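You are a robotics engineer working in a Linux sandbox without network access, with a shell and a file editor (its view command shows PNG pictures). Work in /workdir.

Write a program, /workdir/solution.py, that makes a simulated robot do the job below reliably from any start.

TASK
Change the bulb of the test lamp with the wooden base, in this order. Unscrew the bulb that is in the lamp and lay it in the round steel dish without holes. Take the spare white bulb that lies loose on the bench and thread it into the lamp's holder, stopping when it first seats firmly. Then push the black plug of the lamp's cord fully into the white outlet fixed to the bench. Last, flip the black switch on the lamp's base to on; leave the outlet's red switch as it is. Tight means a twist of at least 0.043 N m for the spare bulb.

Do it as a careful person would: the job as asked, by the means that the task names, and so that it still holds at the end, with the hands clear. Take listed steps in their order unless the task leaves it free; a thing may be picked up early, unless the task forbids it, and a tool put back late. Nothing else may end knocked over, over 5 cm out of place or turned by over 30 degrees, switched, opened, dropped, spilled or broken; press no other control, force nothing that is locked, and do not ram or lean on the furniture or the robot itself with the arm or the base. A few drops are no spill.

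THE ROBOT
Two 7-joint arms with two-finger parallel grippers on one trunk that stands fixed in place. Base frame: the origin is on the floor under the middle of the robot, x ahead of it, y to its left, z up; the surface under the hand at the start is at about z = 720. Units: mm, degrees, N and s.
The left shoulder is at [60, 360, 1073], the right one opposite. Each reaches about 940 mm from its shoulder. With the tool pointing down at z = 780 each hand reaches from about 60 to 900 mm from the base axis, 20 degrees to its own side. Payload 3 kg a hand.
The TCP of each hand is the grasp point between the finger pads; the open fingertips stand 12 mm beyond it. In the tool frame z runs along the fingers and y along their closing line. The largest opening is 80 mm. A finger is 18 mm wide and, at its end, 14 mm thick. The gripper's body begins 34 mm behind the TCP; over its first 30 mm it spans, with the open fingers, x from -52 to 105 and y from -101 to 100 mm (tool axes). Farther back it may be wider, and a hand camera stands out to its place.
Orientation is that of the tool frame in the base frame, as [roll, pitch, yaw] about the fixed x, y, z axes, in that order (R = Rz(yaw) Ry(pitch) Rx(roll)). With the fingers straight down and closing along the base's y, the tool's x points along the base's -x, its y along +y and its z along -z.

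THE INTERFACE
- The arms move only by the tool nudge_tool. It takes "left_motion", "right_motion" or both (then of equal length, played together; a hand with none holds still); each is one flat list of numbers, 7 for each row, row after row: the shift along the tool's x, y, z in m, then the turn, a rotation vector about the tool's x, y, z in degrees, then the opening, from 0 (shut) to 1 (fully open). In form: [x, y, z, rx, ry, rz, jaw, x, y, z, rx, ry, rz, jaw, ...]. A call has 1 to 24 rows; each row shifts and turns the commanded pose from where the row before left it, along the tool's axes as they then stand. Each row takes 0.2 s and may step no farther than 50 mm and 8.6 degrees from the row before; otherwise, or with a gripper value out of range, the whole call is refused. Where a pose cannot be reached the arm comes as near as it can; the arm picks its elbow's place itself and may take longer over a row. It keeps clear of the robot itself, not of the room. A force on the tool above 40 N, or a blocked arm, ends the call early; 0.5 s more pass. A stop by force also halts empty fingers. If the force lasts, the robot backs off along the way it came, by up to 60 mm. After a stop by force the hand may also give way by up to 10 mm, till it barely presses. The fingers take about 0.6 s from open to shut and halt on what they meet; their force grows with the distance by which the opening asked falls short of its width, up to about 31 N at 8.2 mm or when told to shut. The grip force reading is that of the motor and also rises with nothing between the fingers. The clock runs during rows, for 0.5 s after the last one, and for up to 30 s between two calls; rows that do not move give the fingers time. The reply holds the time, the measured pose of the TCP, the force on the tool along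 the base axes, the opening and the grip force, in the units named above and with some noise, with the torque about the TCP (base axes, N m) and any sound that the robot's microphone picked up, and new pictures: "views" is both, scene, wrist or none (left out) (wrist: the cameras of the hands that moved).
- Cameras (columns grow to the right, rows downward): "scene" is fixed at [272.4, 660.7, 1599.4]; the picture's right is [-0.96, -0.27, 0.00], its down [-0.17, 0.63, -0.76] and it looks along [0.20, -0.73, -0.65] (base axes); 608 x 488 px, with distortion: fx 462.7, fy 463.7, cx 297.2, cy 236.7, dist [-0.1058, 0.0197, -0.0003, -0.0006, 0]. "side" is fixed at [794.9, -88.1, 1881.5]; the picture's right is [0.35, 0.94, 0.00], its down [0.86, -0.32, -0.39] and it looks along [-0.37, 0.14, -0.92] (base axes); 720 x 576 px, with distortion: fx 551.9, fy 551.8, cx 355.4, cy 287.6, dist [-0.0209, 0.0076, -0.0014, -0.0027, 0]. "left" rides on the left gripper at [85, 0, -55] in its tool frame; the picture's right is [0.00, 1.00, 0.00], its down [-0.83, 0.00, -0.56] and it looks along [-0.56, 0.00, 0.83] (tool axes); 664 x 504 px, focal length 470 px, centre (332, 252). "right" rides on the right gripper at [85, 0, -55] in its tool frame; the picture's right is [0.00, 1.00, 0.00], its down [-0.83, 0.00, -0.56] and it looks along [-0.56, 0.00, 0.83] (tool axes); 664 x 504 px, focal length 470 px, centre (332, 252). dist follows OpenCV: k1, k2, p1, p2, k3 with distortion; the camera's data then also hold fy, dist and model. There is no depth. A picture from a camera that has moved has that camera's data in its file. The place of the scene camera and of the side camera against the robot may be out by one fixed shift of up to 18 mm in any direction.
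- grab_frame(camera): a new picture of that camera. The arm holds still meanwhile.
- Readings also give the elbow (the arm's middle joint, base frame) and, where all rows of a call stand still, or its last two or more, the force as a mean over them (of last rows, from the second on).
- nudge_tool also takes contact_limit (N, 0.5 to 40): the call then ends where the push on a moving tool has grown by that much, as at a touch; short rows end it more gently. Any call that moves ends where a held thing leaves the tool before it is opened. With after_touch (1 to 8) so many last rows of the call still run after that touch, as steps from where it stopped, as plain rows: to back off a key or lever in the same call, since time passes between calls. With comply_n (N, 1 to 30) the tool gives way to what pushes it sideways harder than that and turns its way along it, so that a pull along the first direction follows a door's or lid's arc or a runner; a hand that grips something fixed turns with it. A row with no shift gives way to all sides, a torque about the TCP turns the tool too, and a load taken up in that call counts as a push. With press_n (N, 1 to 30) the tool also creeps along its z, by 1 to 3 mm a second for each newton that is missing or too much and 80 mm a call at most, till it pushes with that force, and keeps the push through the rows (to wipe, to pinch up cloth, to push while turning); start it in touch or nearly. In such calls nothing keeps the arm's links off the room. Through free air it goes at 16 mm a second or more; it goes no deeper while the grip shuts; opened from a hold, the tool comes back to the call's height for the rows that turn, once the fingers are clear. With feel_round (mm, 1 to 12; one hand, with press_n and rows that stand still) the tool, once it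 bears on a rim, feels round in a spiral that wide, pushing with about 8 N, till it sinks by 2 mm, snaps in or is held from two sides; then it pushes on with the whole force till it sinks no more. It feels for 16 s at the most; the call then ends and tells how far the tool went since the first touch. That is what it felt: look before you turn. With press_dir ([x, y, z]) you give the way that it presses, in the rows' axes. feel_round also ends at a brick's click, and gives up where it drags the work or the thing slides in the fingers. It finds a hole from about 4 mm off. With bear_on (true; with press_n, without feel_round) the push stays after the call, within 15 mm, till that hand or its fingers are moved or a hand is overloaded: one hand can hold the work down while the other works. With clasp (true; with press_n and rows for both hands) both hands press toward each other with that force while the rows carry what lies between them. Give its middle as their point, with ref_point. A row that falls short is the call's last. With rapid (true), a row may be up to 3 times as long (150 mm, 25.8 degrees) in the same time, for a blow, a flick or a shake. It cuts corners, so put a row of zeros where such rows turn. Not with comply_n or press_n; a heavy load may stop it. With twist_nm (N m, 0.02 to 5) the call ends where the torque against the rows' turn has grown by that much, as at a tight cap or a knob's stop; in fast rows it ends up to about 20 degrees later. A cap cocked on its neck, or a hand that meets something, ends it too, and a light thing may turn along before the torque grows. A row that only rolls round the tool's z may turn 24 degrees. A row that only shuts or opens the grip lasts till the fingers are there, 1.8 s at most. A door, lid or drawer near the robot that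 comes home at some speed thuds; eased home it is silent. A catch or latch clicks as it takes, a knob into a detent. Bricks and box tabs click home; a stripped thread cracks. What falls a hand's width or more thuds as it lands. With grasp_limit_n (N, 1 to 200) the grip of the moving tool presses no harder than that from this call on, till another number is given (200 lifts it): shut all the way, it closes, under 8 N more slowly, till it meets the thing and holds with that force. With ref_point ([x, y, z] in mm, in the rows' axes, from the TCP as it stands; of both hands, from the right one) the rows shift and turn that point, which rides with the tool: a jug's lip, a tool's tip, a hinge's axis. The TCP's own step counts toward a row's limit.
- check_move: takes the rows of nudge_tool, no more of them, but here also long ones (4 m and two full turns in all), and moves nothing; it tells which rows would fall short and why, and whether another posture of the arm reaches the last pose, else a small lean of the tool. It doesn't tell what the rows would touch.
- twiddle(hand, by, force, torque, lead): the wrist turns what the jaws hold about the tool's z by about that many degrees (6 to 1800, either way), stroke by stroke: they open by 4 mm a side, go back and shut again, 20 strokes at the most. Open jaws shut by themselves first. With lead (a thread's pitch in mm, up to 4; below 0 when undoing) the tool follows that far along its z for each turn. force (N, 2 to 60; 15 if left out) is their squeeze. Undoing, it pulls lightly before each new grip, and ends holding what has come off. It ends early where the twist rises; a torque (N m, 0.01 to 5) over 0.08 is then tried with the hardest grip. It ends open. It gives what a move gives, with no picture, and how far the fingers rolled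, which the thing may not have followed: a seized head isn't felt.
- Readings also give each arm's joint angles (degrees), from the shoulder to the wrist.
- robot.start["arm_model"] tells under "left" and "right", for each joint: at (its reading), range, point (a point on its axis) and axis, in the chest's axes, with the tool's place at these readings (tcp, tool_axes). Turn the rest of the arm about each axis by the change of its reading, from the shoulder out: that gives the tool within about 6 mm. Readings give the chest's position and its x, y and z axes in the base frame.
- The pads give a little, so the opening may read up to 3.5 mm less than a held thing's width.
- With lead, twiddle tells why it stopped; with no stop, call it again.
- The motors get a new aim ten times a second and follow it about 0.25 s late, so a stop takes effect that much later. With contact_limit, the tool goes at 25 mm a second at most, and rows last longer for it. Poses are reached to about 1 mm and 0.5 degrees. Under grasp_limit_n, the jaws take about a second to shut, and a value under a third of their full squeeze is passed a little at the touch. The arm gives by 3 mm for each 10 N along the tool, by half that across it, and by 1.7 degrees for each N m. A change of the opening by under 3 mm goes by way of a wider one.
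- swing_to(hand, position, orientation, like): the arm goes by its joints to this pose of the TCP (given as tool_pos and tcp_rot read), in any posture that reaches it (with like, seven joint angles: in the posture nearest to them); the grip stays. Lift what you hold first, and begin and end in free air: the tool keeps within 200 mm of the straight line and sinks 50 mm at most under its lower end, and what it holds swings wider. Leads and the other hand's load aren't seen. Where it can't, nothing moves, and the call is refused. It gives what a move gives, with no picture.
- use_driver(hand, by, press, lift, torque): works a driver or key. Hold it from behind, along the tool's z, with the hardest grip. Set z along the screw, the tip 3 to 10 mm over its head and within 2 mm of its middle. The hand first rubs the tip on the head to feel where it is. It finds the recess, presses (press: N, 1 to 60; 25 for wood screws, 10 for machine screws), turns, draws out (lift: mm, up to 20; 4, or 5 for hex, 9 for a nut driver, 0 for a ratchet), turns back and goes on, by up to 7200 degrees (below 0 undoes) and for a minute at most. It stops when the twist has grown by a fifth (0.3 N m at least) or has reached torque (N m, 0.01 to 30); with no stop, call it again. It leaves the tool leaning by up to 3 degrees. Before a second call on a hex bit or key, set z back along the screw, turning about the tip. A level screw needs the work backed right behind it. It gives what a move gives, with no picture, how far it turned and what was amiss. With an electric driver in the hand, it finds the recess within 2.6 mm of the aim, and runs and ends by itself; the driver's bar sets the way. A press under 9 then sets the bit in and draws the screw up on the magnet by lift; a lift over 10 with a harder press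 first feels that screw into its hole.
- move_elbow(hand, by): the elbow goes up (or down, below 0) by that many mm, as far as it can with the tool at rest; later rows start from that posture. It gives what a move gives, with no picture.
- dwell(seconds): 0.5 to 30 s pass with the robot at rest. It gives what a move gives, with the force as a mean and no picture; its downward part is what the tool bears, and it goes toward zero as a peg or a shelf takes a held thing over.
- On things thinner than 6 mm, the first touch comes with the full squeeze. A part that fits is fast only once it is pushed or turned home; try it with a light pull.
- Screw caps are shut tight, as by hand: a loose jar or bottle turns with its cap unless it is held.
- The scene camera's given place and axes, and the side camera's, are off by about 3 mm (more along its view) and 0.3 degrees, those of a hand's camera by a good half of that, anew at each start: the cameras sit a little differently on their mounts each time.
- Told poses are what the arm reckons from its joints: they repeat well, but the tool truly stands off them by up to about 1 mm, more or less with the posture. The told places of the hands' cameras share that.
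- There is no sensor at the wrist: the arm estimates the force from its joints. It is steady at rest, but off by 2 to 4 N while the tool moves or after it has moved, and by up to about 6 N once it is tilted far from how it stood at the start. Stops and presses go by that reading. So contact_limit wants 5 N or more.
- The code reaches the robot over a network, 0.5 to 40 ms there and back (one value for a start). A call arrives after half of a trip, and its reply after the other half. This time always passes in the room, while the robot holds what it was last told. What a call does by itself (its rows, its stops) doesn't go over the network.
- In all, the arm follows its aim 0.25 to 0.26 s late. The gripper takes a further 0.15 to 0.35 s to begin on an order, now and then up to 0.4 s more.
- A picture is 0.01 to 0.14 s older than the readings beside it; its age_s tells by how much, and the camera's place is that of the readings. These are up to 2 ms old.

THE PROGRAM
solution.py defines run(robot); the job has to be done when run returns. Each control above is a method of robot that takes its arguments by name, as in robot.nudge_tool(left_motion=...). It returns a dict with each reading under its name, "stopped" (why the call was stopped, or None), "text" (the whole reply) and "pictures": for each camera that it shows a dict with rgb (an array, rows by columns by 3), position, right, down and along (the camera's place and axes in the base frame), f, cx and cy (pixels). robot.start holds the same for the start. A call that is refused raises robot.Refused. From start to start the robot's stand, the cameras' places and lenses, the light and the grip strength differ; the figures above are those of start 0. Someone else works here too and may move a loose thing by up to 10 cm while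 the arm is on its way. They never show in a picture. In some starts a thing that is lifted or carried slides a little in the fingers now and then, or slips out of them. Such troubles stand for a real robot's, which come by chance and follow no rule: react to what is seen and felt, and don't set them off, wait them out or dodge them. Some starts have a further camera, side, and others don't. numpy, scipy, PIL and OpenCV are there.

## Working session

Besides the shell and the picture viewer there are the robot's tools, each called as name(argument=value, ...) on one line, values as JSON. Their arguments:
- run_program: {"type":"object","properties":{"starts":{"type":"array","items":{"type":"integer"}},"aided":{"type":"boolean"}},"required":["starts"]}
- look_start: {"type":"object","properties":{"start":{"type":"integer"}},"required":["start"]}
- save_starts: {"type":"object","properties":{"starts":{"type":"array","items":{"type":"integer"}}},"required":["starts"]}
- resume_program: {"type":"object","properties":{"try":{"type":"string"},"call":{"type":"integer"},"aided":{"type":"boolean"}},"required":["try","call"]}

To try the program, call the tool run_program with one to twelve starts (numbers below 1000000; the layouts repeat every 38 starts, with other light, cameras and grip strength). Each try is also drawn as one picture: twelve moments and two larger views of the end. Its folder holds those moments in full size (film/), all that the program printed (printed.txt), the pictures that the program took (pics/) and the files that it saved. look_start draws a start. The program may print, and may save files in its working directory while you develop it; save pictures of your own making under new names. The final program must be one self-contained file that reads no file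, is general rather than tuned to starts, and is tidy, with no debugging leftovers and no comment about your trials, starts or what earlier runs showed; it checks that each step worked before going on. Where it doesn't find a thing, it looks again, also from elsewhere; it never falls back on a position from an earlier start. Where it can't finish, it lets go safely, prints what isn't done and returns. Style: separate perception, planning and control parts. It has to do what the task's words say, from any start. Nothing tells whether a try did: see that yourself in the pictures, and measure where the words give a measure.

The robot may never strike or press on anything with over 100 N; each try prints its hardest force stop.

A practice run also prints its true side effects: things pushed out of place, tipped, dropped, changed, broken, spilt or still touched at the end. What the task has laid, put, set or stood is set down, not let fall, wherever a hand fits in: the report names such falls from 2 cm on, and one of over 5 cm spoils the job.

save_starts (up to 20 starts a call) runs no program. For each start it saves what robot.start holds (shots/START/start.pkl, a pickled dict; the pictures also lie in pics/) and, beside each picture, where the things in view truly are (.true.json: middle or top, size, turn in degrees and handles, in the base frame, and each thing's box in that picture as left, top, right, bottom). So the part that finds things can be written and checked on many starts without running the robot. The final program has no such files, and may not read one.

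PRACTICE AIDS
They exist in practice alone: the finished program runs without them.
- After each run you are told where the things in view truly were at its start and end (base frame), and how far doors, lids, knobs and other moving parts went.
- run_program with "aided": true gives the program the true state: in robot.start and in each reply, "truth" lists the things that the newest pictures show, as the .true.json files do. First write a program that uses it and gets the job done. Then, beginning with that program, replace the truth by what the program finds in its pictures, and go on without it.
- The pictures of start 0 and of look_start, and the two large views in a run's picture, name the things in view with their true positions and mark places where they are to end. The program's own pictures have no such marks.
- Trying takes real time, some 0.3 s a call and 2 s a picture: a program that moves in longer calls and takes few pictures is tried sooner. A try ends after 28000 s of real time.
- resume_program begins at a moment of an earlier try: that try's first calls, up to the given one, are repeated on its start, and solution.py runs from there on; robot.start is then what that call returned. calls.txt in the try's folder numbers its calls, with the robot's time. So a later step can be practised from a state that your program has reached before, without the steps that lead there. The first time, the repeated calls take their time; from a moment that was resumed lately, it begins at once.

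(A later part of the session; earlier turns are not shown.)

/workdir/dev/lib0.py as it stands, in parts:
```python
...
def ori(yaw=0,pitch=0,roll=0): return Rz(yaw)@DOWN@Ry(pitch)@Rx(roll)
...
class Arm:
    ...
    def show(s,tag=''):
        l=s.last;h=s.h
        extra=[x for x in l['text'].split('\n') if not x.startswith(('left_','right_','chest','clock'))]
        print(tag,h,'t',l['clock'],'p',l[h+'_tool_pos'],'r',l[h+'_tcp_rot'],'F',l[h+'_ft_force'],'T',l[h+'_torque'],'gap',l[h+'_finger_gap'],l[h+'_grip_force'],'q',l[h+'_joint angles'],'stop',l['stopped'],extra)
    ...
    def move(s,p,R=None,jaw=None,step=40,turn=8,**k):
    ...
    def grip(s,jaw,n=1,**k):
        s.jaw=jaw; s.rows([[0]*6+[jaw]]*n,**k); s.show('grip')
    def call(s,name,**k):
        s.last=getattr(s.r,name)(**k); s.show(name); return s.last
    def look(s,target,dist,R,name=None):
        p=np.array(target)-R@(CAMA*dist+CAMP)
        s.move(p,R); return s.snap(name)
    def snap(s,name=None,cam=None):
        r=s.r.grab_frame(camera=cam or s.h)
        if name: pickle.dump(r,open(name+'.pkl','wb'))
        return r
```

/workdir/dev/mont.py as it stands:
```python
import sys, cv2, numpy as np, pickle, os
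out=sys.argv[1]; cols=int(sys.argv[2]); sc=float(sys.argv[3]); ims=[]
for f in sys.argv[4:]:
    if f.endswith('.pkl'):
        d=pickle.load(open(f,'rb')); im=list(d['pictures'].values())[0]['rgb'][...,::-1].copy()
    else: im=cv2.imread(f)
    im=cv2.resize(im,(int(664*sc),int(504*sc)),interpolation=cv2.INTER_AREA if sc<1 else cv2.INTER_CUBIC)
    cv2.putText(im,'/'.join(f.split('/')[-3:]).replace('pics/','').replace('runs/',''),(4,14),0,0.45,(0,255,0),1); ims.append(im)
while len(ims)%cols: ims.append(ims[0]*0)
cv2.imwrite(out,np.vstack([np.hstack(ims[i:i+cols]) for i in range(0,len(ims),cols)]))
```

View /tmp/a.png

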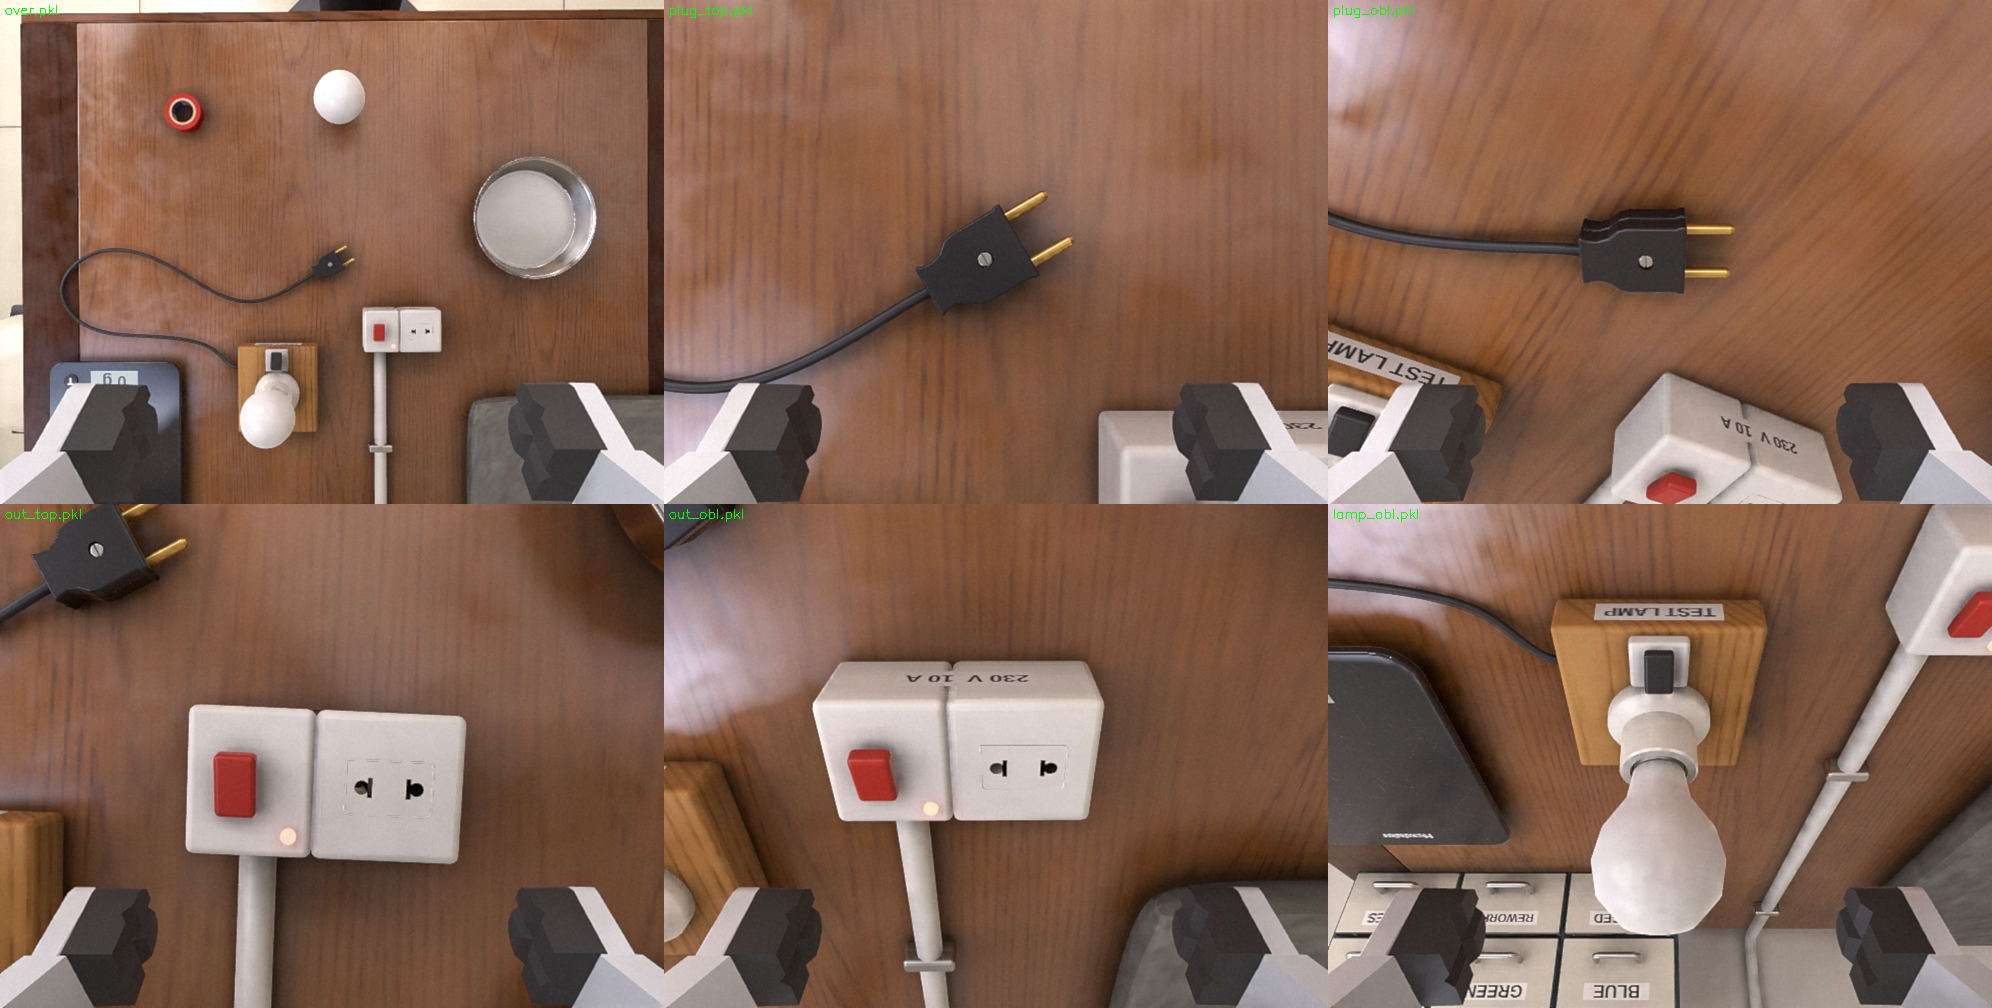

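View /tmp/b.png

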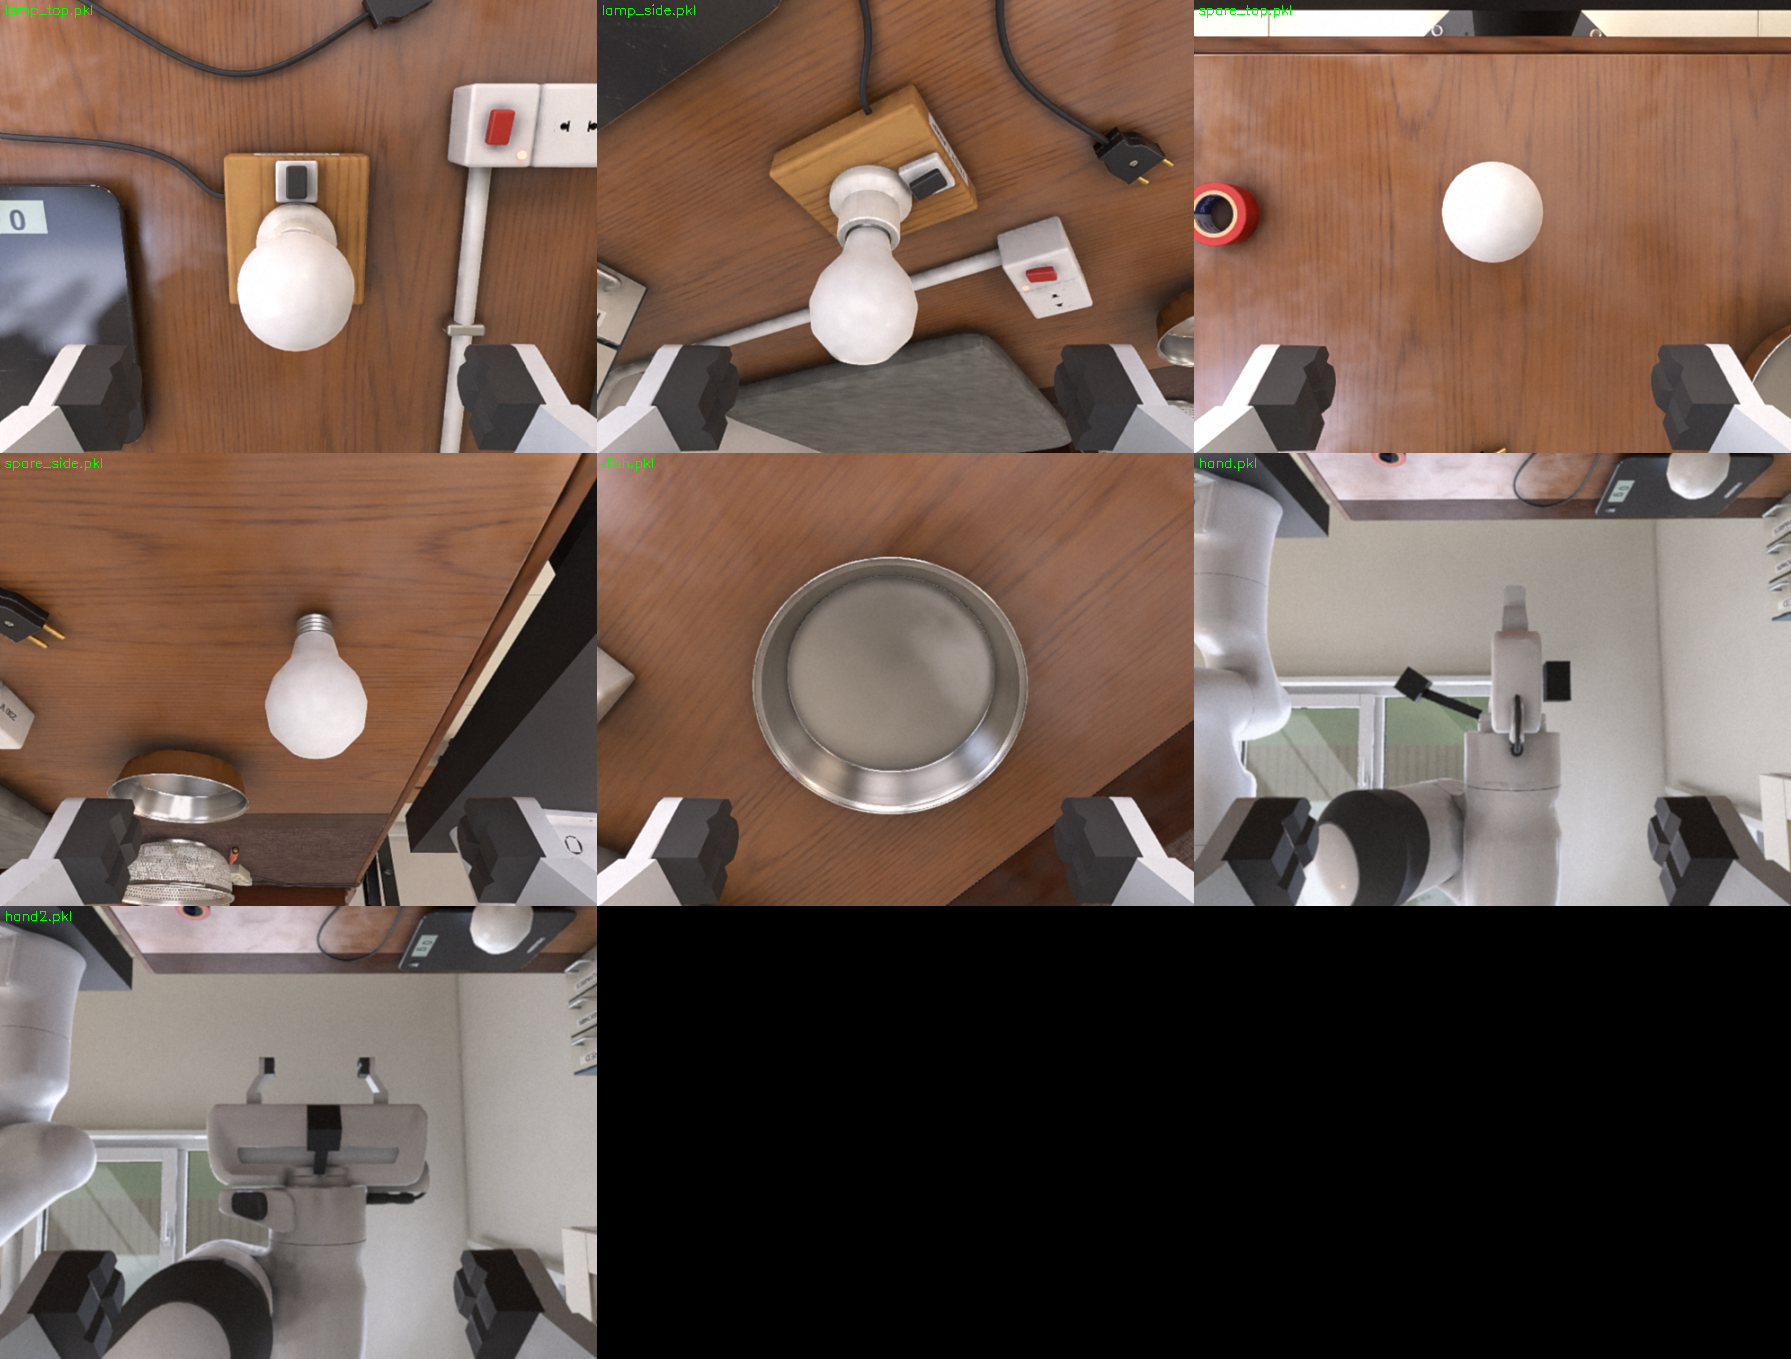

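```bash
cd /workdir; cat > dev/ortho.py <<'E'
import pickle, numpy as np, cv2, json
def load(f):
    if f.endswith('.pkl'):
        return list(pickle.load(open(f,'rb'))['pictures'].values())[0]
    p={k:(np.array(v) if isinstance(v,list) else v) for k,v in json.load(open(f[:-4]+'.json')).items()}
    p['rgb']=cv2.imread(f)[...,::-1].copy(); return p
def proj(p,P):
    R=np.array([p['right'],p['down'],p['along']]); q=(np.array(P,float)-p['position'])@R.T
    return q[...,:2]/q[...,2:]*p['f']+[p['cx'],p['cy']]
def ortho(p,o,ex,ey,xr,yr,s,grid=10):
    X,Y=np.meshgrid(np.arange(xr[0],xr[1],1/s),np.arange(yr[0],yr[1],1/s))
    P=np.array(o)+X[...,None]*np.array(ex)+Y[...,None]*np.array(ey)
    u=proj(p,P).astype(np.float32)-0.5
    im=cv2.remap(p['rgb'],u[...,0],u[...,1],cv2.INTER_CUBIC)[...,::-1].copy()
    ov=im.copy()
    for x in range(int(np.ceil(xr[0]/grid))*grid,int(xr[1]),grid):
        c=int((x-xr[0])*s); cv2.line(ov,(c,0),(c,im.shape[0]),(0,255,0),1); cv2.putText(im,str(x),(c+1,12),0,.38,(0,255,255),1)
    for y in range(int(np.ceil(yr[0]/grid))*grid,int(yr[1]),grid):
        c=int((y-yr[0])*s); cv2.line(ov,(0,c),(im.shape[1],c),(0,255,0),1); cv2.putText(im,str(y),(1,c-2),0,.38,(0,255,255),1)
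    return cv2.addWeighted(im,.75,ov,.25,0)
E
cat > /tmp/s.py <<'E'
import sys; sys.path.insert(0,'dev')
from ortho import *
D='runs/003_start0/'
a=ortho(load(D+'hand.pkl'),[500.5,-99.8,1000.1],[-1,0,0],[0,0,-1],(-90,210),(-270,30),2.2,20)
c,s=np.cos(np.radians(120)),np.sin(np.radians(120))
b=ortho(load(D+'plug_top.pkl'),[535,-59,735],[c,s,0],[s,-c,0],(-30,30),(-30,30),11,5)
c=ortho(load(D+'out_top.pkl'),[0,0,755],[0,1,0],[1,0,0],(-40,80),(560,680),5.5,10)
d=ortho(load(D+'spare_side.pkl'),[340,-50,720],[1,0,0],[0,0,1],(-60,60),(-10,110),5.5,10)
e=ortho(load(D+'lamp_top.pkl'),[0,0,757],[0,1,0],[1,0,0],(-190,-70),(620,740),5.5,10)
f=ortho(load(D+'out_obl.pkl'),[0,0,755],[0,1,0],[1,0,0],(-40,80),(560,680),5.5,10)
cv2.imwrite('/tmp/a.png',np.vstack([np.hstack([x[:660,:660] for x in r]) for r in ((a,b,c),(d,e,f))]))
E
python3 /tmp/s.py
```

```text
(no output)
```

View /tmp/a.png

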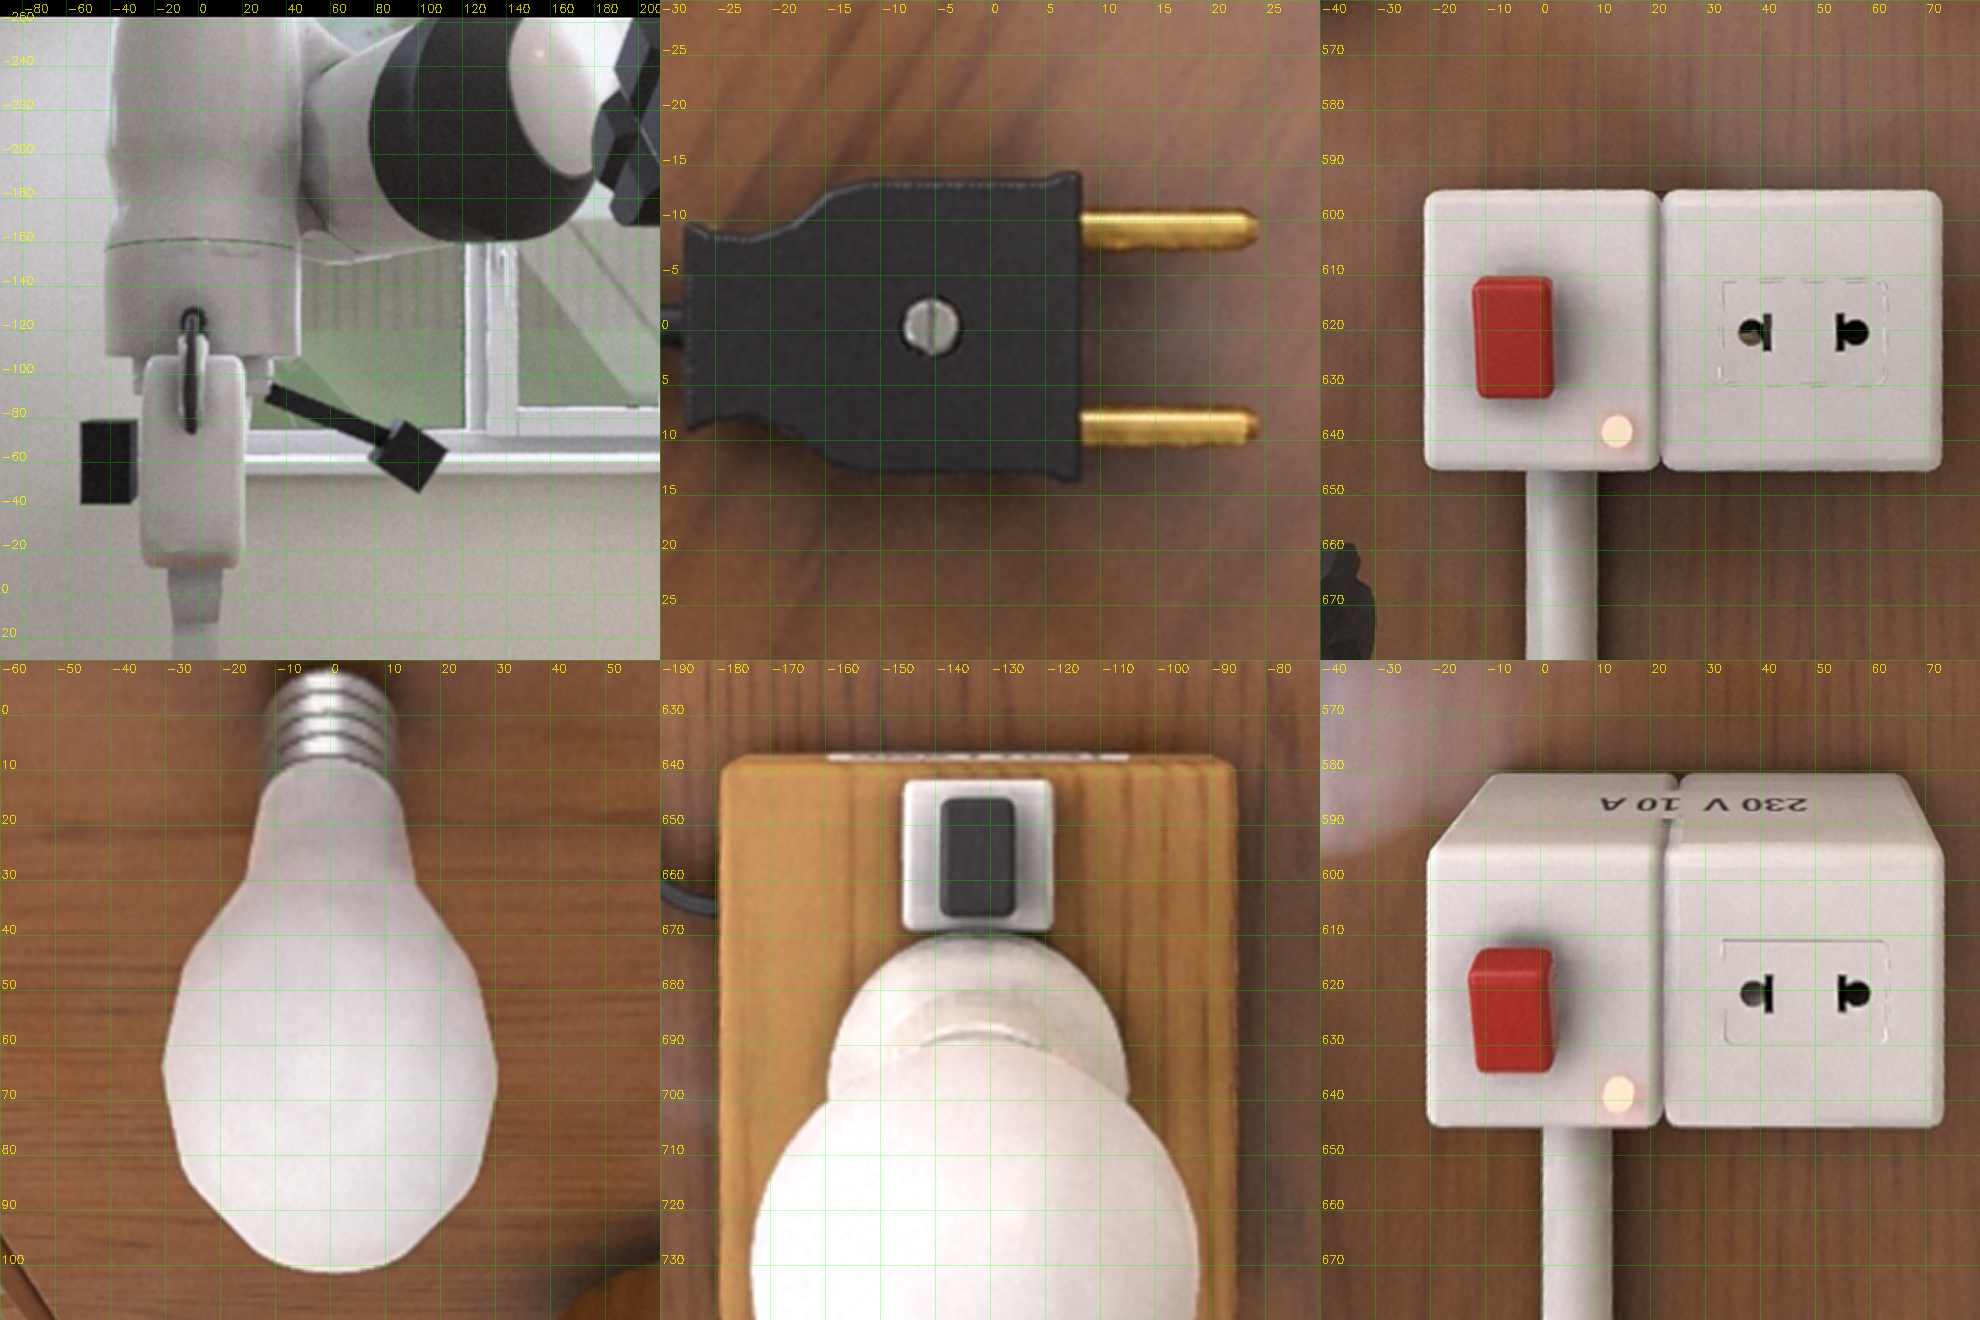

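```bash
cd /workdir; cat dev/lib0.py > solution.py; cat >> solution.py <<'E'
def tr(r,*names):
    for t in r.get('truth',[]):
        if any(n in t['name'] for n in names): print('   TRUTH',{k:v for k,v in t.items() if k not in('box','size')})
def run(robot):
    a=Arm(robot,'right'); b=Arm(robot,'left')
    b.move([550,250,1000],ori(-90))
    b.look([700,-130,800],330,ori(-90,-35),'l0')
    a.move([700,-130,930],ori(45))
    a.move([700,-130,833],ori(45),step=20)
    a.move([700,-130,833],ori(45),step=20)
    tr(b.snap('l1'),'bulb','test')
    a.grip(0,grasp_limit_n=15)
    tr(a.snap('r1'),'bulb','test')
    for i in range(6):
        r=a.call('twiddle',hand='right',by=-360,force=15,lead=-3.6)
        tr(b.snap('l2_%d'%i),'bulb','test')
        if r['right_grip_force']>5: break
    a.jaw=0
    a.move(a.p+[0,0,40],step=10)
    tr(b.snap('l3'),'bulb','test')
    tr(a.snap('r3'),'bulb','test')
E
```

```text
(no output)
```

run_program(starts=[0], aided=true)

```text
start 0: the program ran to its end; ended at 57 s after 16 calls; force stops 0; side effects: lamp bulb is still touched; picture: runs/004_start0/film.png
truly, at the start (base frame, mm): test lamp middle [695.0, -130.0, 751.0], turned -90.0 degrees; lamp bulb middle [700.0, -130.0, 812.0], turned -90.0 degrees; parts dish top [480.0, 190.0, 734.0], turned -90.0 degrees; black lamp plug middle [535.0, -59.0, 727.0], turned -150.0 degrees; bench outlet middle [907.0, 19.0, 927.0], turned -90.0 degrees; lamp switch middle [656.0, -130.0, 755.0], turned to -12.0 degrees (shut -12.0, open 12.0)
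truly, at the end (base frame, mm): test lamp middle [695.0, -130.0, 751.0], turned -91.0 degrees; lamp bulb middle [699.0, -130.0, 862.0], turned 99.0 degrees; parts dish top [480.0, 190.0, 734.0], turned -90.0 degrees; black lamp plug middle [535.0, -59.0, 727.0], turned -150.0 degrees; bench outlet middle [907.0, 19.0, 927.0], turned -90.0 degrees; lamp switch middle [656.0, -129.0, 755.0], turned to -12.0 degrees (shut -12.0, open 12.0); outlet switch middle [621.0, -2.0, 759.0], turned to 12.0 degrees (shut -12.0, open 12.0); lamp cord middle [583.0, -276.0, 723.0]; kitchen scale middle [770.0, -340.0, 729.0], turned -90.0 degrees; kitchen scale tare button middle [684.0, -395.0, 739.0], slid to -0.0 (shut 0.0, open 2.0); steel parts dish middle [480.0, 190.0, 741.0], turned -90.0 degrees; black-plug drawer middle [1042.0, -168.0, 879.0], slid to 0.0 (shut 0.0, open 117.0); blue-plug drawer middle [1042.0, -168.0, 813.0], slid to 0.0 (shut 0.0, open 117.0); passed-goods drawer middle [1042.0, -168.0, 747.0], slid to 0.0 (shut 0.0, open 117.0); grey-plug drawer middle [1042.0, -280.0, 879.0], slid to 0.0 (shut 0.0, open 117.0); green-plug drawer middle [1042.0, -280.0, 813.0], slid to 0.0 (shut 0.0, open 117.0)
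truly, parts that move: lamp switch turns from -12 (shut) to 12 (open) degrees: -12 at the start, -12 to -12 on the way, -12 at the end; outlet switch turns from -12 (shut) to 12 (open) degrees: 12 at the start, 12 to 12 on the way, 12 at the end; black-plug drawer slides from 0 (shut) to 117 (open) mm: 0 at the start, 0 to 0 on the way, 0 at the end; blue-plug drawer slides from 0 (shut) to 117 (open) mm: 0 at the start, 0 to 0 on the way, 0 at the end; kitchen scale tare button slides from 0 (shut) to 2 (open) mm: -0 at the start, -0 to -0 on the way, -0 at the end; grey-plug drawer slides from 0 (shut) to 117 (open) mm: 0 at the start, 0 to 0 on the way, 0 at the end; passed-goods drawer slides from 0 (shut) to 117 (open) mm: 0 at the start, 0 to 0 on the way, 0 at the end; green-plug drawer slides from 0 (shut) to 117 (open) mm: 0 at the start, 0 to 0 on the way, 0 at the end
 [13.1, 40.6, 7.6, 96.0, -7.6, 43.8, -20.6] stop None ["right joints allow a turn about the tool's z of: [170.0, -210.0]"]
   TRUTH {'name': 'test lamp', 'centre': [695.0, -130.0, 751.0], 'yaw': -90.0, 'tilt': 0, 'foot_top_z': [720.0, 782.0]}
   TRUTH {'name': 'lamp bulb', 'centre': [700.0, -130.0, 812.0], 'yaw': -90.0, 'tilt': 0, 'foot_top_z': [762.0, 862.0]}
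   TRUTH {'name': 'spare bulb', 'centre': [340.0, -50.0, 769.0], 'yaw': -90.0, 'tilt': 0, 'foot_top_z': [720.0, 819.0]}
twiddle right t 37.9 p [700.1, -130.4, 837.1] r [-179.6, -0.2, 44.9] F [1.4, -0.5, -0.7] T [0.21, -0.15, 0.07] gap 72.8 0.0 q [-13.8, 48.9, 39.9, 94.2, -37.7, 51.2, -184.0] stop None ['fingers rolled: -360.0', 'strokes: 3']
   TRUTH {'name': 'test lamp', 'centre': [694.0, -130.0, 751.0], 'yaw': -90.0, 'tilt': 0, 'foot_top_z': [720.0, 782.0]}
   TRUTH {'name': 'lamp bulb', 'centre': [699.0, -130.0, 816.0], 'yaw': -90.0, 'tilt': 0, 'foot_top_z': [766.0, 865.0]}
   TRUTH {'name': 'spare bulb', 'centre': [340.0, -50.0, 769.0], 'yaw': -90.0, 'tilt': 0, 'foot_top_z': [720.0, 819.0]}
twiddle right t 55.9 p [699.2, -132.8, 844.3] r [-179.9, -0.3, 55.1] F [0.6, -0.2, -0.8] T [0.42, -0.04, -0.3] gap 57.7 12.6 q [-15.6, 48.7, 41.9, 94.8, -39.3, 52.1, -193.4] stop it has come off its thread and is still held ['fingers rolled: -190.0', 'strokes: 2', 'stopped: it has come off its thread and is still held']
   TRUTH {'name': 'test lamp', 'centre': [695.0, -130.0, 751.0], 'yaw': -91.0, 'tilt': 0, 'foot_top_z': [720.0, 782.0]}
   TRUTH {'name': 'lamp bulb', 'centre': [699.0, -130.0, 822.0], 'yaw': 99.0, 'tilt': 0, 'foot_top_z': [773.0, 872.0]}
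   TRUTH {'name': 'spare bulb', 'centre': [340.0, -50.0, 769.0], 'yaw': -90.0, 'tilt': 0, 'foot_top_z': [720.0, 819.0]}
move err [-0.4  0.4 -0.1] 0.1 right t 57.3 p [698.8, -132.4, 884.2] r [-179.9, -0.3, 55.0] F [0.5, -0.5, -2.3] T [0.08, -0.14, -0.1] gap 57.7 12.8 q [-17.1, 45.1, 44.4, 95.1, -36.8, 55.2, -194.5] stop None ["right joints allow a turn about the tool's z of: [360.0, -20.0]"]
   TRUTH {'name': 'test lamp', 'centre': [695.0, -130.0, 751.0], 'yaw': -91.0, 'tilt': 0, 'foot_top_z': [720.0, 782.0]}
   TRUTH {'name': 'lamp bulb', 'centre': [699.0, -130.0, 862.0], 'yaw': 99.0, 'tilt': 0, 'foot_top_z': [813.0, 912.0]}
   TRUTH {'name': 'test lamp', 'centre': [695.0, -130.0, 751.0], 'yaw': -91.0, 'tilt': 0, 'foot_top_z': [720.0, 782.0]}
   TRUTH {'name': 'lamp bulb', 'centre': [699.0, -130.0, 862.0], 'yaw': 99.0, 'tilt': 0, 'foot_top_z': [813.0, 912.0]}
```

```bash
cd /workdir; cd runs/004_start0; head -12 printed.txt | cut -c1-260; python3 ../../dev/mont.py /tmp/a.png 3 0.8 l0.pkl l1.pkl r1.pkl l2_1.pkl l3.pkl r3.pkl
```

```text
move err [0.7 0.8 1.2] 0.2 left t 3.0 p [550.7, 250.8, 1001.2] r [-179.8, 0.0, 90.0] F [0.0, -0.8, -0.4] T [0.13, -0.04, 0.13] gap 80.0 0.1 q [20.8, -2.5, -8.2, 132.5, -0.4, 50.2, -77.2] stop None ["left joints allow a turn about the tool's z of: [130.0, -190.
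move err [ 0.6 -0.6 -0.4] 0.2 left t 5.2 p [700.6, 76.8, 920.3] r [179.8, 35.0, 89.9] F [0.6, 0.2, -2.2] T [-0.1, -0.01, 0.0] gap 80.0 0.1 q [14.0, 32.9, 5.0, 98.7, 44.6, 45.9, -103.2] stop None ["left joints allow a turn about the tool's z of: [160.0, -230.0]
move err [ 0.4  0.5 -0.6] 0.2 right t 8.7 p [700.4, -129.5, 929.4] r [179.9, 0.1, -134.9] F [0.9, -0.3, 2.1] T [0.07, 0.14, -0.08] gap 80.0 0.1 q [12.1, 31.7, 8.9, 95.2, -5.7, 53.4, -21.9] stop None ["right joints allow a turn about the tool's z of: [170.0, -2
move err [-0.3 -0.2  0.6] 0.1 right t 10.3 p [699.7, -130.2, 833.6] r [179.9, 0.1, -135.0] F [1.2, -0.3, 0.6] T [0.28, -0.16, -0.49] gap 80.0 0.1 q [12.8, 40.5, 7.9, 96.1, -7.2, 43.8, -21.0] stop None ["right joints allow a turn about the tool's z of: [170.0, 
move err [-0.3 -0.3  0.5] 0.1 right t 11.0 p [699.7, -130.3, 833.5] r [179.9, 0.1, -135.0] F [1.4, 0.2, 0.5] T [0.19, -0.15, -0.47] gap 80.0 0.0 q [12.8, 40.5, 7.9, 96.2, -7.2, 43.8, -21.0] stop None ["right joints allow a turn about the tool's z of: [170.0, -
   TRUTH {'name': 'test lamp', 'centre': [695.0, -130.0, 751.0], 'yaw': -90.0, 'tilt': 0, 'foot_top_z': [720.0, 782.0]}
   TRUTH {'name': 'lamp bulb', 'centre': [700.0, -130.0, 812.0], 'yaw': -90.0, 'tilt': 0, 'foot_top_z': [762.0, 861.0]}
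   TRUTH {'name': 'spare bulb', 'centre': [340.0, -50.0, 769.0], 'yaw': -90.0, 'tilt': 0, 'foot_top_z': [720.0, 819.0]}
grip right t 13.0 p [700.3, -130.4, 832.6] r [-179.7, -0.1, -135.0] F [0.1, -0.1, -0.1] T [0.06, -0.3, -0.34] gap 58.0 14.7 q [13.1, 40.6, 7.6, 96.0, -7.6, 43.8, -20.6] stop None ["right joints allow a turn about the tool's z of: [170.0, -210.0]"]
   TRUTH {'name': 'test lamp', 'centre': [695.0, -130.0, 751.0], 'yaw': -90.0, 'tilt': 0, 'foot_top_z': [720.0, 782.0]}
   TRUTH {'name': 'lamp bulb', 'centre': [700.0, -130.0, 812.0], 'yaw': -90.0, 'tilt': 0, 'foot_top_z': [762.0, 862.0]}
   TRUTH {'name': 'spare bulb', 'centre': [340.0, -50.0, 769.0], 'yaw': -90.0, 'tilt': 0, 'foot_top_z': [720.0, 819.0]}
```

View /tmp/a.png

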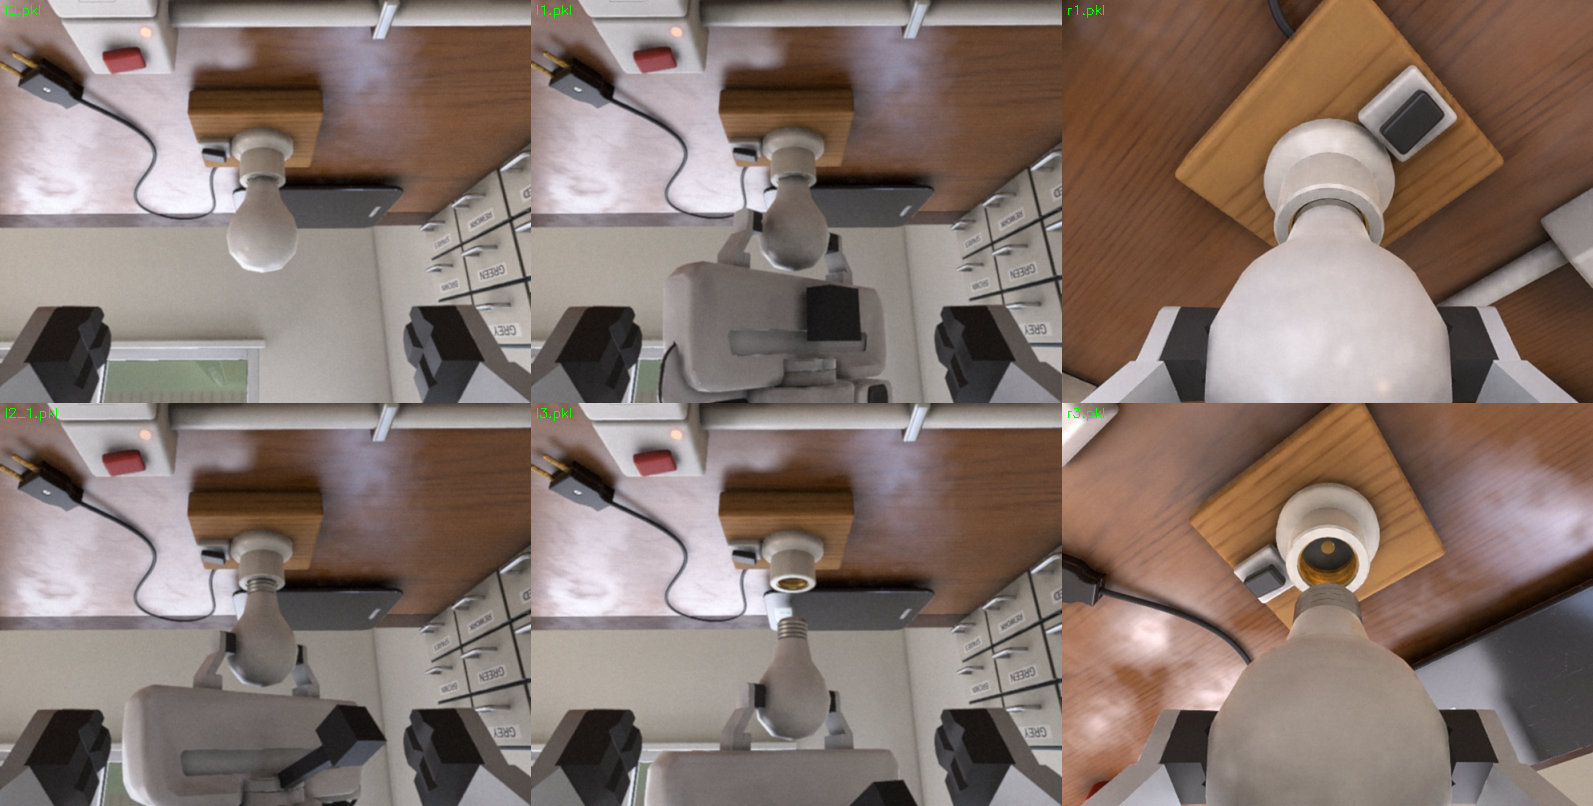

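```bash
cd /workdir; cat runs/004_start0/calls.txt; cat >> dev/lib0.py <<'E'
def tr(r,*names):
    for t in r.get('truth',[]):
        if any(n in t['name'] for n in names): print('   TRUTH',*[v for k,v in t.items() if k not in('box','size')])
E
sed -i "s/if not x.startswith(('left_','right_','chest','clock'))/if not x.startswith(('left_','right_','chest','clock','stopped')) and 'joints allow' not in x/" dev/lib0.py
cat dev/lib0.py > solution.py; cat >> solution.py <<'E'
def run(robot):
    a=Arm(robot,'right'); b=Arm(robot,'left')
    a.jaw=0
    a.move(a.p+[0,0,-8],step=2,contact_limit=5)
    tr(b.snap('l0'),'lamp bulb','test')
    a.grip(1)
    tr(b.snap('l1'),'lamp bulb','test')
    c=np.array([699.5,-130,836])
    a.move(c+[0,0,3],ori(120),turn=8)
    a.move(c+[0,0,3],ori(0),turn=8)
    R=ori(0,-45)
    a.move(c-3*R[:,2],R)
    a.grip(0)
    tr(b.snap('l2'),'lamp bulb','test')
    a.move(a.p+[0,0,50],step=10)
    tr(b.snap('l3'),'lamp bulb','test')
    b.move([550,400,1050],ori(-90))
    b.look([480,190,760],350,ori(-90,-25))
    R=ori(0,22)
    a.move([498,190,850],R)
    a.move([498,190,775],R)
    tr(b.snap('l4'),'lamp bulb','dish')
    a.move([498,190,745],R,step=2,contact_limit=5)
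    tr(b.snap('l5'),'lamp bulb','dish')
    a.grip(0.88)
    a.move(a.p+[0,0,100],step=20)
    tr(a.snap('r6'),'lamp bulb','dish')
    a.move([340,-50,900],ori(45),jaw=1)
    b.look([700,-130,800],330,ori(-90,-35))
    a.move([340,-50,791],ori(45),step=20)
    a.grip(0)
    tr(a.snap('r7'),'spare')
    a.move([340,-50,900],ori(45),step=20)
    a.move([700,-130,900],ori(45))
    a.move([700,-130,860],ori(45),step=10)
    tr(a.snap('r8'),'spare','test')
    a.move([700,-130,830],ori(45),step=2,contact_limit=5)
    tr(b.snap('l9'),'spare','test')
    for i in range(4):
        r=a.call('twiddle',hand='right',by=360,force=15,lead=3.6,torque=0.07)
        tr(b.snap('l10_%d'%i),'spare','test')
        if r['stopped']: break
E
```

```text
1 3.0 s nudge_tool
2 5.2 s nudge_tool
3 5.2 s grab_frame
4 8.7 s nudge_tool
5 10.3 s nudge_tool
6 11.0 s nudge_tool
7 11.1 s grab_frame
8 13.0 s nudge_tool
9 13.1 s grab_frame
10 37.9 s twiddle
11 37.9 s grab_frame
12 55.9 s twiddle
13 56.0 s grab_frame
14 57.3 s nudge_tool
15 57.3 s grab_frame
16 57.4 s grab_frame
```

resume_program(try="004_start0", call=12, aided=true)

```text
start 0: the program ran to its end; ended at 159 s after 38 calls; force stops 0; side effects: none; picture: runs/005_start0/film.png
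truly, at the start (base frame, mm): test lamp middle [695.0, -130.0, 751.0], turned -90.0 degrees; lamp bulb middle [700.0, -130.0, 812.0], turned -90.0 degrees; parts dish top [480.0, 190.0, 734.0], turned -90.0 degrees; black lamp plug middle [535.0, -59.0, 727.0], turned -150.0 degrees; bench outlet middle [907.0, 19.0, 927.0], turned -90.0 degrees; lamp switch middle [656.0, -130.0, 755.0], turned to -12.0 degrees (shut -12.0, open 12.0)
truly, at the end (base frame, mm): test lamp middle [694.0, -128.0, 751.0], turned -99.0 degrees; lamp bulb middle [477.0, 194.0, 758.0], turned 95.0 degrees; parts dish top [480.0, 190.0, 734.0], turned -90.0 degrees; black lamp plug middle [535.0, -59.0, 727.0], turned -150.0 degrees; bench outlet middle [907.0, 19.0, 927.0], turned -90.0 degrees; lamp switch middle [656.0, -123.0, 755.0], turned to -12.0 degrees (shut -12.0, open 12.0); spare bulb middle [699.0, -129.0, 812.0], turned -64.0 degrees; outlet switch middle [621.0, -2.0, 759.0], turned to 12.0 degrees (shut -12.0, open 12.0); lamp cord middle [582.0, -274.0, 723.0]; kitchen scale middle [770.0, -340.0, 729.0], turned -90.0 degrees; kitchen scale tare button middle [684.0, -395.0, 739.0], slid to -0.0 (shut 0.0, open 2.0); steel parts dish middle [480.0, 190.0, 741.0], turned -90.0 degrees; black-plug drawer middle [1042.0, -168.0, 879.0], slid to 0.0 (shut 0.0, open 117.0); blue-plug drawer middle [1042.0, -168.0, 813.0], slid to 0.0 (shut 0.0, open 117.0); passed-goods drawer middle [1042.0, -168.0, 747.0], slid to 0.0 (shut 0.0, open 117.0); grey-plug drawer middle [1042.0, -280.0, 879.0], slid to 0.0 (shut 0.0, open 117.0)
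truly, parts that move: lamp switch turns from -12 (shut) to 12 (open) degrees: -12 at the start, -12 to -12 on the way, -12 at the end; outlet switch turns from -12 (shut) to 12 (open) degrees: 12 at the start, 12 to 12 on the way, 12 at the end; black-plug drawer slides from 0 (shut) to 117 (open) mm: 0 at the start, 0 to 0 on the way, 0 at the end; blue-plug drawer slides from 0 (shut) to 117 (open) mm: 0 at the start, 0 to 0 on the way, 0 at the end; kitchen scale tare button slides from 0 (shut) to 2 (open) mm: -0 at the start, -0 to -0 on the way, -0 at the end; grey-plug drawer slides from 0 (shut) to 117 (open) mm: 0 at the start, 0 to 0 on the way, 0 at the end; passed-goods drawer slides from 0 (shut) to 117 (open) mm: 0 at the start, 0 to 0 on the way, 0 at the end; green-plug drawer slides from 0 (shut) to 117 (open) mm: 0 at the start, 0 to 0 on the way, 0 at the end
.0 0.1 q [21.4, 33.0, -3.8, 98.0, 49.3, 48.9, -105.0] stop None []
move err [ 0.4 -1.1 -0.9] 0.5 right t 90.5 p [340.4, -51.1, 790.1] r [-179.7, -0.4, -135.1] F [1.3, -1.3, 0.3] T [0.22, 0.09, -0.15] gap 80.0 0.0 q [45.6, 15.9, 1.6, 151.4, -3.1, 13.2, 5.3] stop None []
grip right t 92.2 p [340.4, -51.0, 790.2] r [-179.7, -0.4, -135.1] F [1.1, -1.6, -0.1] T [0.27, 0.09, -0.13] gap 58.0 15.1 q [45.7, 15.9, 1.6, 151.4, -3.1, 13.2, 5.3] stop None []
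   TRUTH spare bulb [340.0, -50.0, 770.0] -90.0 0 [720.0, 819.0]
move err [0.1 0.  0.2] 0.3 right t 94.0 p [340.1, -50.0, 900.2] r [179.8, 0.2, -135.1] F [0.2, -0.2, -1.7] T [0.01, -0.17, -0.19] gap 58.0 14.9 q [44.4, -3.9, 3.6, 153.0, 0.8, 30.7, 2.4] stop None []
move err [0.5 1.1 0.3] 0.2 right t 96.5 p [700.5, -128.9, 900.3] r [179.9, 0.0, -134.8] F [-0.1, 0.7, 0.1] T [-0.02, -0.29, -0.23] gap 58.0 14.4 q [26.1, 34.2, -7.3, 95.7, 5.4, 50.5, -28.6] stop None []
move err [ 0.4  0.  -0.6] 0.1 right t 98.1 p [700.4, -130.0, 859.4] r [-180.0, 0.0, -134.9] F [0.0, -1.1, 1.5] T [0.17, -0.08, -0.25] gap 58.0 14.8 q [25.7, 37.8, -6.8, 96.2, 5.8, 46.3, -28.8] stop None []
   TRUTH test lamp [694.0, -128.0, 751.0] -91.0 0 [720.0, 782.0]
   TRUTH spare bulb [700.0, -129.0, 839.0] -90.0 1 [789.0, 889.0]
move err [ 0.5  0.6 22.2] 0.1 right t 100.1 p [700.5, -129.4, 852.2] r [-180.0, 0.0, -134.9] F [0.7, -0.9, 0.6] T [0.16, -0.09, -0.33] gap 58.0 15.3 q [25.5, 38.6, -6.6, 96.0, 5.7, 45.7, -28.8] stop stopped in row 7 (right hand): the force on the tool changed by as much as was asked; the commanded pose now lies on the row's line, as far along as the tool got []
   TRUTH test lamp [694.0, -128.0, 751.0] -91.0 0 [720.0, 782.0]
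   TRUTH spare bulb [700.0, -128.0, 832.0] -90.0 0 [782.0, 881.0]
twiddle right t 129.2 p [699.3, -130.6, 849.5] r [-179.1, 0.1, -135.3] F [1.8, 0.3, -0.4] T [0.06, -0.16, -0.1] gap 73.8 0.1 q [19.3, 38.2, 0.7, 97.0, -1.8, 44.3, -23.6] stop None ['fingers rolled: 360.0', 'strokes: 4']
   TRUTH test lamp [694.0, -130.0, 751.0] -92.0 0 [720.0, 782.0]
   TRUTH spare bulb [699.0, -130.0, 815.0] -90.0 0 [766.0, 865.0]
twiddle right t 158.6 p [699.5, -129.8, 846.9] r [-179.8, 0.8, 131.8] F [1.0, -1.3, 0.6] T [0.29, -0.12, -0.05] gap 72.2 0.0 q [31.2, 39.5, -12.8, 96.3, 10.4, 45.2, 62.1] stop the twist at the wrist rose to the torque asked for ['fingers rolled: 282.0', 'strokes: 4']
   TRUTH test lamp [694.0, -128.0, 751.0] -99.0 0 [720.0, 782.0]
   TRUTH spare bulb [699.0, -129.0, 812.0] -64.0 0 [763.0, 862.0]
```

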